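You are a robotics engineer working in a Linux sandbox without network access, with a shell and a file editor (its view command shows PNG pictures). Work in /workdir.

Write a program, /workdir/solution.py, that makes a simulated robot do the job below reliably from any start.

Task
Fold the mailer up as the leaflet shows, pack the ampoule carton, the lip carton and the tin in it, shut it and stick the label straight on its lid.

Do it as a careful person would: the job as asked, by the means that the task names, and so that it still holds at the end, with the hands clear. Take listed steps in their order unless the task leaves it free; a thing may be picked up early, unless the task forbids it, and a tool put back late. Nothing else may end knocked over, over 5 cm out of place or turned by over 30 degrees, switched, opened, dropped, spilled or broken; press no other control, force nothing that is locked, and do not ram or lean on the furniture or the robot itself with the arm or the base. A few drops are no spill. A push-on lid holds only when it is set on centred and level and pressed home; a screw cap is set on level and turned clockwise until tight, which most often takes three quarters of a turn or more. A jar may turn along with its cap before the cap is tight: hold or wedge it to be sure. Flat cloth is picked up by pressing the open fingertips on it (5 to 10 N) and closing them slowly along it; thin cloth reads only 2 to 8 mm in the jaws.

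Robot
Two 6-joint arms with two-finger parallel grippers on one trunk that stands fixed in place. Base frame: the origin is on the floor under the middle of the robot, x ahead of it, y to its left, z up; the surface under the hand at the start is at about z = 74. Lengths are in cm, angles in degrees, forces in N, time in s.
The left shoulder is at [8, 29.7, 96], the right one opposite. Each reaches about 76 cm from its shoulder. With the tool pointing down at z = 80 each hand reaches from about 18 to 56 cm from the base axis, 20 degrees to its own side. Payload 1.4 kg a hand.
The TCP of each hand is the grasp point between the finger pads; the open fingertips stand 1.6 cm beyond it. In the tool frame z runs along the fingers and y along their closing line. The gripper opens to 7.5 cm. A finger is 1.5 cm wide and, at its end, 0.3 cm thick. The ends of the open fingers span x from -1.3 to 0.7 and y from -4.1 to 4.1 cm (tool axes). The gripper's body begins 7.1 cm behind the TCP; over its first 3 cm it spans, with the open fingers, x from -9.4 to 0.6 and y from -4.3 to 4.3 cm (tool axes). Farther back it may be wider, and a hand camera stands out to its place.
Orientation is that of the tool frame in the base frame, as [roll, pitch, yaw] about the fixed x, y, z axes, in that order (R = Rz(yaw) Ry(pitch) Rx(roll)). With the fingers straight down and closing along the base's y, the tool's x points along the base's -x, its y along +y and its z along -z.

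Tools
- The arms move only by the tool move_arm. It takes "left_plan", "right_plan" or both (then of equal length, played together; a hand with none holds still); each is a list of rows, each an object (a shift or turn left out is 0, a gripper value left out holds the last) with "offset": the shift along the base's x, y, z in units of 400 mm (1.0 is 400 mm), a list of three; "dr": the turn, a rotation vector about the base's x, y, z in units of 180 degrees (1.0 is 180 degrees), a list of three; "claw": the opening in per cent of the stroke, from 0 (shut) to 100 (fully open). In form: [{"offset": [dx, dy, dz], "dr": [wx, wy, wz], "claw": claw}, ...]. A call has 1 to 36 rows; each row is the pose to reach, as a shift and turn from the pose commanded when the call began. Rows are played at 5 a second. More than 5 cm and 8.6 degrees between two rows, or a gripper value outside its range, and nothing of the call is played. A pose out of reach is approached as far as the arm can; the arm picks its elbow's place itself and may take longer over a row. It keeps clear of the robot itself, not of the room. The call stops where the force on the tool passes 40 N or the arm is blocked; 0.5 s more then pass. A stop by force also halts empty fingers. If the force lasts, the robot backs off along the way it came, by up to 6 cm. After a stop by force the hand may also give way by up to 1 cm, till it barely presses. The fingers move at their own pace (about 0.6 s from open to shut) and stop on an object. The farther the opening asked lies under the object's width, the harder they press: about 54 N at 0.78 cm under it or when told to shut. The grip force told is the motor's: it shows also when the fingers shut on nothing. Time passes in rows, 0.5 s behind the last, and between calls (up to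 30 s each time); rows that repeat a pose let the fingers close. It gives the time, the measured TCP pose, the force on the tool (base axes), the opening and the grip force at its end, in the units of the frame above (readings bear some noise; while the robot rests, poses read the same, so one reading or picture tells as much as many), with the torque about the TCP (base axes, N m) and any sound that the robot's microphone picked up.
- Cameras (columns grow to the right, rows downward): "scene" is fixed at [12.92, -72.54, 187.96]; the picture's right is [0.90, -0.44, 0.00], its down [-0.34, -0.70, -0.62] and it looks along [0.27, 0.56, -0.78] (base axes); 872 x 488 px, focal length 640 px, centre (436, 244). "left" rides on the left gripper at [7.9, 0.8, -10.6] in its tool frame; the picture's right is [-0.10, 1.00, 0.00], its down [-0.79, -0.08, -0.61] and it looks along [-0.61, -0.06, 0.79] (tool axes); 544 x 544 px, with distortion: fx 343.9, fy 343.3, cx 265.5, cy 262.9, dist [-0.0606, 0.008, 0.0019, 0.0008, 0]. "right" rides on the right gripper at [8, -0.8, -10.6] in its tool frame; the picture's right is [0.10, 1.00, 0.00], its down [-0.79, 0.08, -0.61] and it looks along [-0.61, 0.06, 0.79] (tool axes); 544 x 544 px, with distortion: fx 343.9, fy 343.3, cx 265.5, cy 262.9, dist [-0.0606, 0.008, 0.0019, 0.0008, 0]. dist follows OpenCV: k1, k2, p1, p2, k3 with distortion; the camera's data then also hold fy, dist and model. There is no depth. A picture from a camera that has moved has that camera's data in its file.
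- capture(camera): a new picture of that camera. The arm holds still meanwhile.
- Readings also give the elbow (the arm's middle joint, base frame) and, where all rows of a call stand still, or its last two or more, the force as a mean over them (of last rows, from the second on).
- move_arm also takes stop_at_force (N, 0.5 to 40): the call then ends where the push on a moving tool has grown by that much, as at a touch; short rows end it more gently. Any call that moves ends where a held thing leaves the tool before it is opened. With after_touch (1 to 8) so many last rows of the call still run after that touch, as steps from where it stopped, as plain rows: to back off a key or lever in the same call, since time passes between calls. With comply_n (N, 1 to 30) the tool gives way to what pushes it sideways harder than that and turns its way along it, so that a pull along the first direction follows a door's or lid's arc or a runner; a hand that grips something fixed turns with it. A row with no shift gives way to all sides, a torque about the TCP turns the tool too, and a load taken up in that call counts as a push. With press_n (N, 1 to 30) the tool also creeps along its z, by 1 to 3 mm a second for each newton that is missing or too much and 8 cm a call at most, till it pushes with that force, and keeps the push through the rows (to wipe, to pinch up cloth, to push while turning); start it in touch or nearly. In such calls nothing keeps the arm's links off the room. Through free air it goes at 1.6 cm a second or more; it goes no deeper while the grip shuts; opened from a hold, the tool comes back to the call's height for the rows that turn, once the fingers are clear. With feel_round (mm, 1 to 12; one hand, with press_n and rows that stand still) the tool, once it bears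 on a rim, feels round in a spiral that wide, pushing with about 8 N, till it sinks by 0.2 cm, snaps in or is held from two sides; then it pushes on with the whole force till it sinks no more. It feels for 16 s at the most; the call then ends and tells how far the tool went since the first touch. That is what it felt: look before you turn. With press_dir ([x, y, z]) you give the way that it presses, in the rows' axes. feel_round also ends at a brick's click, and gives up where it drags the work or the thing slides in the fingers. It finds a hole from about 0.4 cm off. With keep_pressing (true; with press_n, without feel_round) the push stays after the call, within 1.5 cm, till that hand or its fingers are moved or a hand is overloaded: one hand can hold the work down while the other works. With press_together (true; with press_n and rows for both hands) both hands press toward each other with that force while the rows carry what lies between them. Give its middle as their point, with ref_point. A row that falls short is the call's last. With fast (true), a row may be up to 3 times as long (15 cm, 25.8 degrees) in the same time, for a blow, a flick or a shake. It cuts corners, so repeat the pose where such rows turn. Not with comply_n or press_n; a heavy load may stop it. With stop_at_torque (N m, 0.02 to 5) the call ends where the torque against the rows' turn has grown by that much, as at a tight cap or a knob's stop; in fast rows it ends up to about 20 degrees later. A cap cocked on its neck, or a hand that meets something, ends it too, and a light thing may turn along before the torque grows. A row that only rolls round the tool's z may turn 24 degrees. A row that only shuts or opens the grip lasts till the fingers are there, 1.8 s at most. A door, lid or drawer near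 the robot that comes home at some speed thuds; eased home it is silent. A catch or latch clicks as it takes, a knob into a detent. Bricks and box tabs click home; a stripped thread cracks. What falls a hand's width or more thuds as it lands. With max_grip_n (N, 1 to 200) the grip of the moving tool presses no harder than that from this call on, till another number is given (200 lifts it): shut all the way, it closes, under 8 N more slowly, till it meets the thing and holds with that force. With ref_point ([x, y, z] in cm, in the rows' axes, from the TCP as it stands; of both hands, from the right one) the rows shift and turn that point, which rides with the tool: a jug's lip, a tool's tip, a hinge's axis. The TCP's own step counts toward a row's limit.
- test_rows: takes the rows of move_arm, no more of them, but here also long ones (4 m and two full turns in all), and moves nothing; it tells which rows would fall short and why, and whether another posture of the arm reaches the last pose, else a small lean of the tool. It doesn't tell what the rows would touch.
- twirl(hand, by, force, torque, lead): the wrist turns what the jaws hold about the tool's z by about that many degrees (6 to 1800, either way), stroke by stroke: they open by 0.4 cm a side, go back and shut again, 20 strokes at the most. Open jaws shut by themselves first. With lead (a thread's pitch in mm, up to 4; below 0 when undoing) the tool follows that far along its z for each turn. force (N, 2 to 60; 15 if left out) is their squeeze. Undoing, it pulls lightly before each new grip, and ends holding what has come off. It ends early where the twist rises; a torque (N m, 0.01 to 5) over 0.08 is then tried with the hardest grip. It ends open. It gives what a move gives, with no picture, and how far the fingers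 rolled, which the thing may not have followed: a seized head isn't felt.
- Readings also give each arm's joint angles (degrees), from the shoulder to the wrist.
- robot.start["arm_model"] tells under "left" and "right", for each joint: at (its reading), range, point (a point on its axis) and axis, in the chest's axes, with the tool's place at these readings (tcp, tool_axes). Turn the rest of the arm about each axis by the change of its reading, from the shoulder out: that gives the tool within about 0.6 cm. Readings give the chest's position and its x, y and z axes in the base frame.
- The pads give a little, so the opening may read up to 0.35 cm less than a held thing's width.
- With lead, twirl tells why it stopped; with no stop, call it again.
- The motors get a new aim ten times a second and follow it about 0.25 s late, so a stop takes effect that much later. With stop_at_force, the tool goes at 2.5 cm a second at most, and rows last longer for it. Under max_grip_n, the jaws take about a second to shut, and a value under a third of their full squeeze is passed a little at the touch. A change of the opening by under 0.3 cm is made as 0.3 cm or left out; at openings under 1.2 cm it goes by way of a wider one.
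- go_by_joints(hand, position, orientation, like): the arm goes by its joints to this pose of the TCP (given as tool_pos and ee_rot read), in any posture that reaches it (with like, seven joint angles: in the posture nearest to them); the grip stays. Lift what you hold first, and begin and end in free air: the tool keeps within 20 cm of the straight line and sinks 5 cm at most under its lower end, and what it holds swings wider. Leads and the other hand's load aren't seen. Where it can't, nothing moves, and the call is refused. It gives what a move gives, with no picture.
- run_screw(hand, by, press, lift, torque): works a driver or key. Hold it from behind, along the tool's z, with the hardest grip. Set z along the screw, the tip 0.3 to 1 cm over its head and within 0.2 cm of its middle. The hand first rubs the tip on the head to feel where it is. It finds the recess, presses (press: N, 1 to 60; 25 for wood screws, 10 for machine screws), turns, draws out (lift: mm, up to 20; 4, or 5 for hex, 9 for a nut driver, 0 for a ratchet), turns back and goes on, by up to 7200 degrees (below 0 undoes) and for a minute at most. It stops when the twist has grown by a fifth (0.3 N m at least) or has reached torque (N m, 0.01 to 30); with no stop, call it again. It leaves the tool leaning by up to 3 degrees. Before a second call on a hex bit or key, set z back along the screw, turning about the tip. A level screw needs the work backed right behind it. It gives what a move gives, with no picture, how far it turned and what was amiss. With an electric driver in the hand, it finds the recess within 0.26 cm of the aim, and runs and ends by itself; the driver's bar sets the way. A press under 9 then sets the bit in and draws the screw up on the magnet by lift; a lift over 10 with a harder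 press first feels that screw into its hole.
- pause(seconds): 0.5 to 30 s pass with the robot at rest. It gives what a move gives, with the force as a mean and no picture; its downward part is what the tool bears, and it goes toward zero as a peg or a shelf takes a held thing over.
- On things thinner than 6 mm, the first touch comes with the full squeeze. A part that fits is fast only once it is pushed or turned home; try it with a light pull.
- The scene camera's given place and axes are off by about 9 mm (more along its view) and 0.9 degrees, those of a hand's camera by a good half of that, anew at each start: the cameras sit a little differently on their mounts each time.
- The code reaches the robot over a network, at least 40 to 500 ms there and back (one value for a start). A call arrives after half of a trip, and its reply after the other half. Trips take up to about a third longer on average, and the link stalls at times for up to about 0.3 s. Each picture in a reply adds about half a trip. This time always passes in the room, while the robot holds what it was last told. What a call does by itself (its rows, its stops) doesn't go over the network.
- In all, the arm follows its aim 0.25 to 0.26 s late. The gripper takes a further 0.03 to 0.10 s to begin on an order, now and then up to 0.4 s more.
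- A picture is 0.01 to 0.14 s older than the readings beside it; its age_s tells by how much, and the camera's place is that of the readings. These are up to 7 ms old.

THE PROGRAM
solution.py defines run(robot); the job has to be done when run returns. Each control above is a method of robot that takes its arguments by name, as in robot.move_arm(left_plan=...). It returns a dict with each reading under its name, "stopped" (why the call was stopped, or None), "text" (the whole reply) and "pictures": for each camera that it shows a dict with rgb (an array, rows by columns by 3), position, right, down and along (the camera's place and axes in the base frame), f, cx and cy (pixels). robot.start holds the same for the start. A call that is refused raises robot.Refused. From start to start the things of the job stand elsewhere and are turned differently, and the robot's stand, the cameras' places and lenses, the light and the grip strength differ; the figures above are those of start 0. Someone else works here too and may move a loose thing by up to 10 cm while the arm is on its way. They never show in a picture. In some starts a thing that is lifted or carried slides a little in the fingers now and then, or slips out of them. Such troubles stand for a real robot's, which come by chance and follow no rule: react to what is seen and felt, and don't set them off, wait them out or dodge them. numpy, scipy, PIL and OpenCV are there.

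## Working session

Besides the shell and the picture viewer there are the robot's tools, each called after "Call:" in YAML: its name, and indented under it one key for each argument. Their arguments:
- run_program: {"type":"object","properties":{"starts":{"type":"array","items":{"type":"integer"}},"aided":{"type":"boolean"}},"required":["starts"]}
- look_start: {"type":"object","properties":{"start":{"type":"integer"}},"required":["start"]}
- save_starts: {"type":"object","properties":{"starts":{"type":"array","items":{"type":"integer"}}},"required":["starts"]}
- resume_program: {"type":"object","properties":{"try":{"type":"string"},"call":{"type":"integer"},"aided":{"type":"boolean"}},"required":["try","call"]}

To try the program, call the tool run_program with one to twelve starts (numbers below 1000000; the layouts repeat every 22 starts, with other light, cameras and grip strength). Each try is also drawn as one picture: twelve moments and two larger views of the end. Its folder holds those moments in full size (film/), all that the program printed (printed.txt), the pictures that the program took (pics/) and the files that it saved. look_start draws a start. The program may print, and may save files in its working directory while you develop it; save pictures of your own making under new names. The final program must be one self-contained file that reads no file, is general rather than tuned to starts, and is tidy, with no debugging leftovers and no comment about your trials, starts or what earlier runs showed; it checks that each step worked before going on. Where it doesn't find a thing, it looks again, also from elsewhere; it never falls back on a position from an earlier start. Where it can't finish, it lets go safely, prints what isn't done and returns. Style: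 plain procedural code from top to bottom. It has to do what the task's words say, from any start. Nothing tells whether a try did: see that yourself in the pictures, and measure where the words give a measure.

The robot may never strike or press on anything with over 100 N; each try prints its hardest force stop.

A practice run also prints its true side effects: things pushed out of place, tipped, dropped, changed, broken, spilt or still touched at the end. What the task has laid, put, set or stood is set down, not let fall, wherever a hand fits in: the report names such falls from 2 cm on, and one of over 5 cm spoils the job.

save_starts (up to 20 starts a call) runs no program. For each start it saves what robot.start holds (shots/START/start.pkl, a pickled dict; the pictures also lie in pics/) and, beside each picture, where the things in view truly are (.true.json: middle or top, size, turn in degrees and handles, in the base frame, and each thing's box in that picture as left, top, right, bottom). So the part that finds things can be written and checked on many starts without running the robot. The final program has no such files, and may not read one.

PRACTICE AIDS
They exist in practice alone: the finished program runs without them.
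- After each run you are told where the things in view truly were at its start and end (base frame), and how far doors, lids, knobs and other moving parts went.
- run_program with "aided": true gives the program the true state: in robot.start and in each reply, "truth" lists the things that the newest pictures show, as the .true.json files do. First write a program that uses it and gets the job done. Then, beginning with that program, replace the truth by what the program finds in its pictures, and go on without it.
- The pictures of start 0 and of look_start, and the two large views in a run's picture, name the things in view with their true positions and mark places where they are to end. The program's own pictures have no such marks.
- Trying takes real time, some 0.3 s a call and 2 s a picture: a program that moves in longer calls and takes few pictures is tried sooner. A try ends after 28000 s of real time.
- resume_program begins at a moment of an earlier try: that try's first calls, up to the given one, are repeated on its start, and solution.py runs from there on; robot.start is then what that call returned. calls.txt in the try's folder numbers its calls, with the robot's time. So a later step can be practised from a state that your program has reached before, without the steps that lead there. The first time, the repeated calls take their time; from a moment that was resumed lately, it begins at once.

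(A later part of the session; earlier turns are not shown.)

```bash
cd /workdir && cat src/40_fold.py src/45_walls.py
```

```text
# ---------------------------------------------------------------- laying the blank straight

LEFT_EDGE, RIGHT_EDGE = (np.array([(side * FLAP_U, v, 0) for v in (-5, 0, 5)]) for side in (-1, 1))
BEST_X = 38


def work_pose(nearest):
    """The straight pose, no nearer than this, that leaves room round the blank and suits both arms."""
    def cost(pose):
        blank, left, right = (room_at(placed(pose, points)).min() for points in (BLANK_OUTLINE, LEFT_EDGE, RIGHT_EDGE))
        return 3 * max(2 - blank, 0) + 3 * max(5 - left, 0) + 1.5 * max(5 - right, 0) + 0.25 * abs(pose[1]) + 0.5 * abs(pose[0] - BEST_X)
    distances = np.arange(max(nearest, BEST_X - 5), max(nearest, BEST_X) + 1)
    return min((np.array([x, y, -90]) for x, y in product(distances, np.arange(-22, 22, 0.5))), key=cost)


def next_pose(goal):
    """Where the next drag should take the blank: nearer to the goal, clear of the other things, on the table."""
    turn = wrap(goal[2] - S.mailer[2])
    if abs(turn) <= 40:
        return np.r_[goal[:2], S.mailer[2] + turn]
    turn /= np.ceil(abs(turn) / 40)

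    def cost(pose):
        total = 0.2 * length(pose[:2] - goal[:2])
        for share in (0.35, 0.7, 1):
            points = placed(S.mailer + share * (pose - S.mailer), BLANK_OUTLINE)
            total += max(1.5 - room_at(points).min(), 0) + max(S.edge - 9 - points[:, 0].min(), 0) + max(11 - points[:, 0].min(), 0)
        return total
    shifts = np.arange(-10, 10.1, 1.25)
    return min((np.array([goal[0] + dx, goal[1] + dy, S.mailer[2] + turn]) for dx, dy in product(shifts, shifts)), key=cost)


def drag(target):
    """Both hands press on the card and carry it over the table to the target pose."""
    start = S.mailer.copy()
    poses = [start + share * (target - start) for share in np.linspace(0, 1, 5)]
    spots = list(product(np.linspace(-4.5, 4.5, 4), (1, 3, 8)))
    if S.folds['front wall'] < 5:
        spots += [*product((-15, -12, -8, 8, 12, 15), (-2, 1, 3)), *product((-6, 0, 6), (-9, -3, 15))]
    spots = np.pad(spots, ((0, 0), (0, 1)))
    tracks = np.array([placed(pose, spots) for pose in poses])
    middle = tracks[2].mean(0)
    plans = {}
    for hand in HANDS:
        liked = np.array([min(middle[0] - 2, 42), 0.7 * middle[1] - 9 * OUTWARD[hand], TABLE])
        off_table = np.maximum(S.edge + 3 - tracks[..., 0].min(0), 0)
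        track = tracks[:, np.argmin(length(tracks[2] - liked) + 9 * off_table)]

        def make(lean, forward, yaw):
            R = tool(lean, forward, yaw)
            ahead = about(Z, 90) @ (track[-1] - track[0]) * (OUTWARD[hand], 1, 0)
            pull = 3.8 * ahead / max(length(ahead), 0.5)
            steps = ([(track[0], 9, 0), (track[0], 1.5, 0), (track[0], -0.1, 0), (track[0], -0.1, -8 * Z)]
                     + [(p, -0.1, pull - 8 * Z) for p in track] + [(track[-1], -0.1, -7 * Z), (track[-1], 0, 0), (track[-1], 9, 0)])
            return [at(hand, (0, 0, CARD + dip(R) + z), R, push=push + np.zeros(3), pose=(*p[:2], -90)) for p, z, push in steps]
        other = swept('left', plans['left']) if plans else None
        plans[hand] = make(**choose(hand, make, obstacles(), other, lean=(25, 35, 15), forward=(10, 20, 30, 0), yaw=(0, 20, 40)))
    arrive({hand: ways[0] for hand, ways in plans.items()})
    for part, cm in ((slice(1, 2), 3), (slice(2, -1), 0.9), (slice(-1, None), 3)):
        if not move({hand: ways[part] for hand, ways in plans.items()}, cm, settle=0):
            raise Failed('the hands were stopped while they moved the blank')
    S.mailer = target


def lay_straight(nearest):
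    goal = work_pose(nearest)
    for tries in range(9):
        slack = 1 + tries / 6
        if length(goal[:2] - S.mailer[:2]) < 1.5 * slack and S.mailer[0] > nearest - 0.8 and abs(wrap(goal[2] - S.mailer[2])) < 5 * slack:
            return
        drag(next_pose(goal))
        if not find_mailer(look_from(LOOKOUTS[1:2])):
            raise Failed('the blank was lost from sight')
    raise Failed('the blank could not be laid straight')


# ---------------------------------------------------------------- creasing flaps that lie on the table

def hold_down(hand, places, avoid, sweeps=(), force=25):
    """Presses the mailer on the table with the shut fingers, out of the way of the other hand's waypoints."""
    def make(place, lean, forward, yaw):
        R = tool(lean, forward, yaw, 90 if S.folds['back wall'] > 60 else 0)
        return [at(hand, (*place, z + CARD + dip(R)), R, push=push)
                for z, push in ((9, (0, 0, 0)), (1.8, (0, 0, 0)), (-0.1, (0, 0, 0)), (-0.1, (0, 0, -force)))]
    chosen = choose(hand, make, obstacles(sweeps=sweeps), swept(OTHER[hand], avoid),
                    place=places, lean=(20, 30, 10, 40), forward=(10, 0, 20, -10), yaw=(0, -25, 25, -50, 50))
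    arrive({hand: make(**chosen)[0], OTHER[hand]: avoid[0]})
    look(hand)
    ways = make(**chosen)
    stroke(hand, ways[:2], cm=3, settle=0)
    stroke(hand, ways[2:], cm=0.7)


def let_go(hand):
    here = S.aim[hand]
    stroke(hand, [shifted(here, 0.3 * Z), shifted(here, 8.5 * Z)], cm=2.5, settle=0)


# A flap that lies on the table: a point of its hinge, the way it runs from there and how far.
Flap = namedtuple('Flap', 'hinge runs span')


def round_hinge(flap, angle, radius, behind=0.45, lowest=0.5):
    """The place just behind the flap's outer face at this angle and distance from its hinge."""
    c, s = cos_sin(angle)
    place = flap.hinge + flap.runs * (radius * c + behind * s)
    return place + Z * max(CARD / 2 + radius * s - behind * c, lowest)


def leaning(flap, R, lean):
    return about(np.cross(flap.runs, Z), -lean) @ R


def pry_ways(hand, flap, R, floor=0.0, edge=0.0):
    """The upright finger meets the table beside the flap, pushes on its edge and lifts it by friction."""
    def beside(out, z, inward=0, down=0):
        return at(hand, flap.hinge + flap.runs * (flap.span + 0.3 + out) + z * Z, R, push=-inward * flap.runs - down * Z)
    lift = []
    for angle in np.linspace(0, 48, 4):
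        c, s = cos_sin(angle)
        lift.append(at(hand, flap.hinge + flap.runs * (0.3 + edge + flap.span * c) + Z * (floor + 0.3 + flap.span * s), R,
                       push=-7.5 * (c * flap.runs + 0.3 * s * Z)))
    return SimpleNamespace(over=[beside(1.3, 9), beside(1.3, 3)], touch=[beside(1.3, dip(R)), beside(1.3, dip(R) - 0.1, down=6)],
                           push=[beside(1.3, floor, 2, 4), beside(0, floor, 10, 4), beside(0, floor, 7.5, 3)], lift=lift,
                           leave=[beside(0.5, 0.75 * flap.span + 0.5), beside(1.8, 0.6 * flap.span)])


def joined(parts):
    return [way for ways in vars(parts).values() for way in ways]


def pry(hand, flap, R):
    ways = pry_ways(hand, flap, R)
    stroke(hand, ways.over[1:] + ways.touch, cm=0.8)
    floor = tip_on_mailer(hand)[2]
    stroke(hand, pry_ways(hand, flap, R, floor).push, cm=0.6)
    edge = np.clip((tip_on_mailer(hand) - flap.hinge) @ flap.runs - flap.span - 0.3, -0.8, 0.8)
    log('floor %.2f edge %.2f' % (floor, edge))
    ways = pry_ways(hand, flap, R, floor, edge)
    stroke(hand, ways.lift, cm=1.6, settle=0)
    stroke(hand, ways.leave + ways.over[1:], cm=2)


def scoop_ways(hand, flap, R, leans, radius, top):
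    """The leaning finger gets under the raised edge and carries the flap round its hinge to the top angle."""
    def way(angle, distance, push=(0, 0, 0)):
        tilted = leaning(flap, R, np.interp(angle, (0, 70), leans))
        return at(hand, round_hinge(flap, angle, distance, lowest=dip(tilted) + 0.15), tilted, push=push)
    span = flap.span
    enter = [way(30, span + 3), way(0, span + 1.5), way(0, span - 0.6), way(20, span - 0.9), way(40, span - 1.4)]
    carry = [way(angle, radius) for angle in np.linspace(60, top, 2 + int(top - 60) // 18)]
    if top < 170:
        return SimpleNamespace(enter=enter, carry=carry, leave=[way(top - 25, span), way(top - 40, span + 3)])
    return SimpleNamespace(enter=enter, carry=carry + [way(top + 3, radius, -4 * Z)],
                           leave=[way(150, radius), way(120, radius), way(95, radius + 0.5), way(72, span + 0.5), way(62, span + 4)])


def crease(hand, name, flap, postures, radius, top, hold_places, guesses, pressed=0.0):
    """Lifts a flap off the table and folds it to the top angle, while the other hand holds the blank down."""
    S.unsure = list(guesses)
    cloud = obstacles(without=[name])
    upright = choose(hand, lambda R: joined(pry_ways(hand, flap, R)), cloud, None, R=postures)['R']
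    scoop = choose(hand, lambda R, leans: joined(scoop_ways(hand, flap, R, leans, radius, top)), cloud, None,
                   R=postures, leans=[(45, 45), (35, 40), (25, 35)])
    path = joined(pry_ways(hand, flap, upright)) + joined(scoop_ways(hand, flap, radius=radius, top=top, **scoop))
    hold_down(OTHER[hand], hold_places, path, [{name: angle} for angle in np.arange(90, top + 1, 40)])
    stroke(hand, pry_ways(hand, flap, upright).over, cm=3)
    look(hand, spread=STILL)
    for _ in range(4):
        if edge_height(name) < 1.1:
            pry(hand, flap, upright)
            look(hand, {name: (S.folds[name], 20)})
    if edge_height(name) < 1.1:
        raise Failed(f'the {name} did not come off the table')
    ways = scoop_ways(hand, flap, radius=radius, top=top, **scoop)
    stroke(hand, ways.enter[:1], cm=3, settle=0)
    stroke(hand, ways.enter[1:] + ways.carry, settle=1 + round(5 * pressed))
    stroke(hand, ways.leave, cm=1.8)
    look(hand, guesses)
    let_go(OTHER[hand])


def front_wall_pry_ways(floor=0.0, edge=0.0):
    """The pad of one open finger meets the wall's edge. Rocked on its corner, the finger becomes a ramp under that edge."""
    def way(radius, z, inward=0.0, down=0.0, lean=-3, yaw=12, forward=11, gap=6):
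        R = about(Z, -yaw) @ about(X, forward) @ tool(lean, spin=90)
        place = (5 + 0.55 * (1 - cos_sin(lean)[0]), -FLOOR_V - radius, z + 0.5 * abs(R[2, 0]))
        return at('right', place, R, gap, inward * Y - down * Z, finger=-Y)
    lift = []
    for angle in range(12, 73, 12):
        c, s = cos_sin(angle)
        lift.append(way(edge + WALL * c - 0.1, floor - 0.9 + WALL * s, 7.5 * (1 - angle / 250), -min(angle / 10, 2),
                        38 - angle / 3, -15 + angle / 5, 11 + min(angle / 3, 8), 6 - angle / 20))
    return SimpleNamespace(
        over=[way(8.3, 9), way(8.3, 3)], touch=[way(8.3, 0.1), way(8.3, 0, 0, 6)],
        push=[way(8.3, floor, 2, 4), way(6.9, floor, 9, 4), way(6.9, floor, 7.5, 4)],
        rock=[way(WALL + edge, floor, 7.5, 3, lean, yaw) for lean, yaw in ((18, 12), (38, 12), (38, -15))], lift=lift,
        leave=[way(4.6, 7.5, 0, 0, 15, 0, 10, 2.4), way(7.1, 9, 0, 0, 15, 0, 10, 0)])


def front_wall_fold_ways():
    """The shut fingers carry the raised wall over until it nearly lies on the floor, so that it springs back to upright."""
    def way(angle, radius=5.6, force=0.0):
        c, s = cos_sin(angle)
        place = round_hinge(Flap(np.array([6.5, -FLOOR_V, 0]), -Y, WALL), angle, radius)
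        return at('right', place, tool(15, 10, spin=90), push=force * (s * Y + c * Z))
    return SimpleNamespace(enter=[way(20, 8.5), way(15, 6.5), way(40, 6, 2)],
                           carry=[way(angle, force=angle / 20) for angle in (60, 80, 100, 120, 140, 160, 175)] + [way(175, force=15)],
                           leave=[way(175, force=6), way(150, force=4), way(120, force=2), way(95), way(80), way(70, 8)])


def pry_front_wall():
    stroke('right', front_wall_pry_ways().over[1:] + front_wall_pry_ways().touch, cm=0.8)
    floor = tip_on_mailer('right')[2] - 3 * cos_sin(11)[1]
    stroke('right', front_wall_pry_ways(floor).push, cm=0.6)
    edge = np.clip(3 - tip_on_mailer('right')[1] - FLOOR_V - WALL, -0.8, 0.8)
    log('floor %.2f edge %.2f' % (floor, edge))
    ways = front_wall_pry_ways(floor, edge)
    for way in ways.rock + ways.lift:
        stroke('right', [way], settle=0)
    stroke('right', ways.leave)


def fold_front_wall():
    S.unsure = ['front wall', 'left front ear', 'right front ear']
    lay_straight(S.edge + 15.3)
    hold_down('left', [(-1, 3.8), (0, 3.8), (1, 3.8)], joined(front_wall_pry_ways()) + joined(front_wall_fold_ways()), [{'front wall': 90}], 18)
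    stroke('left', [S.aim['left']._replace(push=S.aim['left'].push - 4 * X)])
    for tries in range(5):
        if S.folds['front wall'] < 15 and abs(wrap(S.mailer[2] + 90)) < 15:
            stroke('right', front_wall_pry_ways().over[:1], cm=3)
            look('right')
            pry_front_wall()
            look('right', {'front wall': (S.folds['front wall'], 15, 33)})
    if S.folds['front wall'] < 15:
        raise Failed('the front wall did not come off the table')
    ways = front_wall_fold_ways()
    stroke('right', ways.enter)
    for way in ways.carry:
        stroke('right', [way])
    stroke('right', ways.leave)
    look('right', {'front wall': (60, 88), 'left front ear': (-38,), 'right front ear': (0, -38)})
    let_go('left')


def lift_side_flap(hand):
    flap = Flap(np.array([17.5, 0, 0]), X, FLAP_U - 17.5)
    crease(hand, hand + ' inner wall', flap, [tool(0, forward, yaw) for yaw in (0, 15) for forward in (5, 12, 18)], 5, 85,
           [(3, 0), (5, 0), (1, 0)], {hand + ' outer wall': (8,), hand + ' wall top': (12,), hand + ' inner wall': (0, 15)})


def fold_back_ear(hand):
    flap = Flap(np.array([EAR_U, 8.5, 0]), X, 5.1)
    crease(hand, hand + ' back ear', flap, [tool(0, forward, yaw) for yaw in (0, 15, 25) for forward in (8, 15, 22)], 3.5, 172,
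           [(3, 4), (5, 3.5)], {hand + ' back ear': (20, 55, 96)}, pressed=1.5)


# ---------------------------------------------------------------- folding flaps that stand

def lead_round(hand, ways):
    """Goes through waypoints whose push is a mere direction, with the force that the crease is felt to need.

    The hand that holds the mailer pushes against it.
    """
    holder, force = S.aim[OTHER[hand]], 0.0
    for way in ways:
        push = force * way.push
        together({hand: [way._replace(push=push)], OTHER[hand]: [holder._replace(push=holder.push - 0.8 * push * (1, 1, 0))]}, 1.5)
        force = np.clip(felt(hand) @ way.push, 0, 11)


def pinch_fold_ways(hand, hinge, runs, toward, R, radius, start, flat=True):
    """One open finger leads a standing flap round its hinge; both may then press it flat on the panel it hangs on."""
    def way(angle, push=0.0, behind=0.5, room=1.0):
        c, s = cos_sin(angle)
        height = radius * s - behind * c
        gap = height + room if angle > 95 else radius + room
        return at(hand, hinge + runs * (radius * c + behind * s) + toward * height, R, gap, push * (toward * c - runs * s), toward)

    def off(near):
        return shifted(near, -6.5 * near.R[:, 2])
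    first = min(start, 20) - 20
    parts = SimpleNamespace(enter=[off(way(first)), way(first)], carry=[way(angle, 1) for angle in (*np.linspace(first + 30, 90, 7), 105, 120)])
    if flat:
        parts.carry.append(way(135, 1))
        parts.close = [way(145, room=0.15)]
        parts.shut = [at(hand, hinge - 0.75 * radius * runs + 0.15 * toward, R)]
        parts.leave = [way(150, room=0.3), way(130), way(110), way(90, behind=1.0), off(way(90, behind=1.0))]
    else:
        parts.close = [way(100)]
        parts.leave = [way(80), way(55, behind=1.0), off(way(55, behind=1.0))]
    return parts


def pinch_fold(hand, ways, pressed=0.0):
    holder = S.aim[OTHER[hand]]
    stroke(hand, ways.enter, cm=2.5, settle=0)
    lead_round(hand, ways.carry)
    together({hand: ways.close, OTHER[hand]: [holder]})
    if pressed:
        stroke(hand, ways.shut, settle=round(5 * pressed), max_grip_n=40)


def pinch(hand, name, force=200):
    grip(hand, 0, force, wait=0.2)
    if reading(hand).gap < 0.1:
        raise Failed(f'the {hand} hand missed the {name}')


def hold_front_wall(hand, avoid):
    """Takes the front wall from above, sets it a little short of upright and presses it on the table."""
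    def make(u, lean):
        R = about(X, 4) @ tool(lean, spin=90)
        return [at(hand, (u, -FLOOR_V - 0.25, z), R, gap, (0, 0, -down))
                for z, gap, down in ((10, 4, 0), (7, 4, 0), (4.5, 3, 0), (4.5, 0, 0), (4.5, 0, 14))]
    chosen = choose(hand, make, obstacles(without=['front wall']), swept(OTHER[hand], avoid), u=(3.5, 5, 6.2), lean=(15, 25, 35))
    arrive({hand: make(**chosen)[0], OTHER[hand]: avoid[0]})
    look(hand)
    ways = make(**chosen)
    stroke(hand, ways[:3], cm=2.5)
    pinch(hand, 'front wall')
    stroke(hand, ways[4:])


def release(hand, gap=3, back=7):
    stroke(hand, [shifted(S.aim[hand], 0)], settle=0)
    grip(hand, gap)
    stroke(hand, [shifted(S.aim[hand], back * Z)], cm=2.5, settle=0)


def fold_front_ear(hand):
    name = hand + ' front ear'
    S.unsure = [name, 'front wall']

    def make(lean, forward):
        hinge = np.array([EAR_U + 0.3, -FLOOR_V - 0.15, 2.6])
        return pinch_fold_ways(hand, hinge, X, Y, tool(lean, forward, spin=90), 3.6, S.folds[name])
    chosen = choose(hand, lambda **choice: joined(make(**choice)), obstacles(without=[name, 'front wall']), None,
                    lean=(28, 20, 12), forward=(6, 0))
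    hold_front_wall(OTHER[hand], joined(make(**chosen)))
    look(hand)
    ways = make(**chosen)
    pinch_fold(hand, ways, pressed=1.0)
    stroke(hand, ways.leave, max_grip_n=200)
    look(hand, {name: (-30, 10, 50, 92)})
    release(OTHER[hand])


# ---------------------------------------------------------------- the back wall and the double side walls

def back_wall_ways(hand, start, end, forward):
    """The fingers take the standing back ear from above and turn with it round the back wall's hinge."""
    def way(angle, gap=0.0, back_off=0.0):
        R = tool(0, forward + angle - start)
        pinch = np.array([EAR_U + 0.2, FLOOR_V, CARD / 2]) + about(X, angle) @ (0, 4.9, 2.9)
        return at(hand, pinch + (1.2 - back_off) * R[:, 2], R, gap)
    return SimpleNamespace(take=[way(start, 4, 7), way(start, 4, 4), way(start, 4)],
                           carry=[way(angle) for angle in np.linspace(start, end, 9)],
                           back=[way(angle) for angle in np.linspace(end, 0.5 * (end - 5), 4)],
                           leave=[way(0.5 * (end - 5), 4), way(0.5 * (end - 5), 4, 7)])


def raise_back_wall(hand):
    """Raises the back wall in two goes, as the wrist cannot turn far enough in one, and keeps hold of it."""
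    path = joined(back_wall_ways(hand, S.folds['back wall'], 64, -2)) + joined(back_wall_ways(hand, 27, 86, -2))
    hold_down(OTHER[hand], [(3, -1), (5, -1), (1, -1)], path, [{'back wall': angle} for angle in (30, 60, 75, 88)], force=8)
    for end in (64, 86)[int(S.folds['back wall'] > 18):]:
        stroke(hand, back_wall_ways(hand, S.folds['back wall'], end, -2).take[:1], cm=2.5)
        look(hand, {'back wall': (S.folds['back wall'],)})
        ways = back_wall_ways(hand, S.folds['back wall'], end, -2)
        stroke(hand, ways.take, cm=2)
        pinch(hand, 'back ear', 40)
        stroke(hand, ways.carry, degrees=5)
        if end < 80:
            stroke(hand, ways.back)
            grip(hand, 4)
            stroke(hand, ways.leave, cm=2.5)
        S.folds['back wall'] = end if end > 80 else 27
    let_go(OTHER[hand])


def roll_ways(hand, forward):
    """The shut fingers raise the side flap; then one holds the outer wall while the other leads the inner wall down."""
    flap = Flap(np.array([FLOOR_U, -0.7, 0]), X, FLAP_U - FLOOR_U)

    def behind(angle, radius, lean, gap):
        R = tool(lean, forward)
        return at(hand, round_hinge(flap, angle, radius, lowest=1.0), R, gap, finger=Z)

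    def astride(outer, inner):
        across = np.array(inner) - outer
        R = tool(np.degrees(np.arctan2(across[1], -across[0])), forward)
        return at(hand, ((outer[0] + inner[0]) / 2, flap.hinge[1], (outer[1] + inner[1]) / 2), R, length(across))
    return SimpleNamespace(
        enter=[behind(25, 18, 45, 0), behind(0, 16, 45, 0), behind(0, 12, 45, 0)],
        carry=[behind(20, 11.3, 50, 0), behind(40, 10.8, 58, 2.5), behind(55, 10.6, 62, 5), behind(72, 10.6, 62, 7.3),
               behind(88, 10.6, 62, 7.3), astride((10.5, 3.6), (7.2, 10.2))],
        roll=[astride((10.45, 3.6), (6.1, 8.8)), astride((10.45, 3.6), (5.7, 7.1)), astride((10.45, 3.6), (6, 5.4)),
              astride((10.45, 3.4), (6.8, 3.7))])


def roll_side(hand):
    parts = [f'{hand} {name}' for name in ('outer wall', 'wall top', 'inner wall', 'front ear', 'back ear')]
    S.unsure = ['back wall', *parts]
    chosen = choose(hand, lambda forward: joined(roll_ways(hand, forward)), obstacles(without=parts), standing(OTHER[hand]),
                    forward=(28, 24, 20, 15))
    travel(hand, roll_ways(hand, **chosen).enter[0])
    look(hand, {name: (S.folds[name],) for name in ('back wall', *parts[3:])})
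    ways = roll_ways(hand, **chosen)
    stroke(hand, ways.enter, cm=1.8)
    stroke(hand, ways.carry + ways.roll)
    seat_tabs(hand, tool(0, chosen['forward']))
    S.folds.update(zip(parts, (90, 84, 96, 92, 92)))
    S.latched.append(hand)


def seat_tabs(hand, R):
    """A firm pinch brings the tabs over the floor's slots; a light one slides down the wall and draws them in."""
    def way(z, gap, down=0):
        return at(hand, (FLOOR_U + 0.1 - max(gap, 0.9) / 2, 0, z), R, gap, (0, 0, -down))
    clicks = S.clicks
    for squeeze in (9, 7, 12, 9):
        stroke(hand, [way(1.4, 3.4), way(1.4, 3.4, 3), way(1.4, 0, 5)], cm=0.8, settle=2)
        stroke(hand, [way(1.3, 1.5), way(3.3, 1.5)])
        grip(hand, 0, force=squeeze, wait=1)
        for down in range(11, 32, 3):
            stroke(hand, [way(3.3, 0, down)])
            if S.clicks >= clicks + 2 or tip_on_mailer(hand)[2] < 1.7:
                break
        stroke(hand, [way(tip_on_mailer(hand)[2] + 0.3, 0, 9)], max_grip_n=200)
        if S.clicks > clicks:
            return
    raise Failed(f'the tabs of the {hand} wall did not click home')


def roll_left_side():
    """The right hand holds the back wall up by its ear until the left side wall holds it."""
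    S.unsure = ['back wall', 'right back ear']
    raise_back_wall('right')
    stroke('right', [S.aim['right']._replace(push=-9 * Z)])
    roll_side('left')
    stroke('right', [shifted(S.aim['right'], 0)])
    grip('right', 3)
    here = S.aim['right']
    stroke('right', [shifted(here, 3 * Z - 4 * here.R[:, 2]), shifted(here, 8 * Z - 6 * here.R[:, 2])], cm=2)
    release('left')
    look('right', {'back wall': (85,), 'right back ear': (92,)})


def take_side_wall(hand):
    """Pinches a finished side wall from above and presses it on the table."""
    def make(forward, lean):
        return [at(hand, (FLOOR_U - 0.35, -0.5, z), tool(lean, forward), gap, (0, 0, -down))
                for z, gap, down in ((10.5, 3.4, 0), (7.5, 3.4, 0), (2.8, 3.4, 0), (2.8, 0, 9))]
    walls = [f'{hand} {name}' for name in ('outer wall', 'wall top', 'inner wall', 'front ear', 'back ear')]
    chosen = choose(hand, make, obstacles(without=walls), standing(OTHER[hand]), forward=(28, 24, 20, 34), lean=(0, 5))
    travel(hand, make(**chosen)[0])
    look(hand)
    ways = make(**chosen)
    stroke(hand, ways[:3], cm=2)
    pinch(hand, 'side wall')
    stroke(hand, ways[3:])


def slide_box(hand, target):
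    take_side_wall(hand)
    held, turn = S.aim[hand], about(Z, wrap(target[2] - S.mailer[2]))
    stroke(hand, [held._replace(push=-2 * Z),
                  Way(placed(target, (held.p - placed(S.mailer, np.zeros(3))) @ about(Z, S.mailer[2])), turn @ held.R, -2 * Z, 0)])
    S.mailer = target
    release(hand)
    look(hand)


def room_for_right_side():
    """The pose nearest to the present one at which the right hand passes the feeder when it works on the side flap."""
    reach = np.array([(u, v, 0) for u, v in product((26, 31, 36), (-5, 0, 5, 9))])
    left = np.array([(-FLOOR_U - 3, v, 0) for v in (-5, 0, 5)])

    def cost(pose):
        return (3 * max(4 - room_at(placed(pose, reach)).min(), 0) + 3 * max(2 - room_at(placed(pose, left)).min(), 0)
                + 0.2 * abs(pose[1]) + 0.8 * abs(pose[0] - BEST_X) + 3 * max(S.edge + 5 - pose[0], 0))
    return min((np.array([x, y, -90]) for x, y in product(np.arange(BEST_X - 4, BEST_X + 8), np.arange(-10, 25))), key=cost)


def roll_right_side():
    take_side_wall('left')
    roll_side('right')
    release('left')
    release('right')
    look('right')
```

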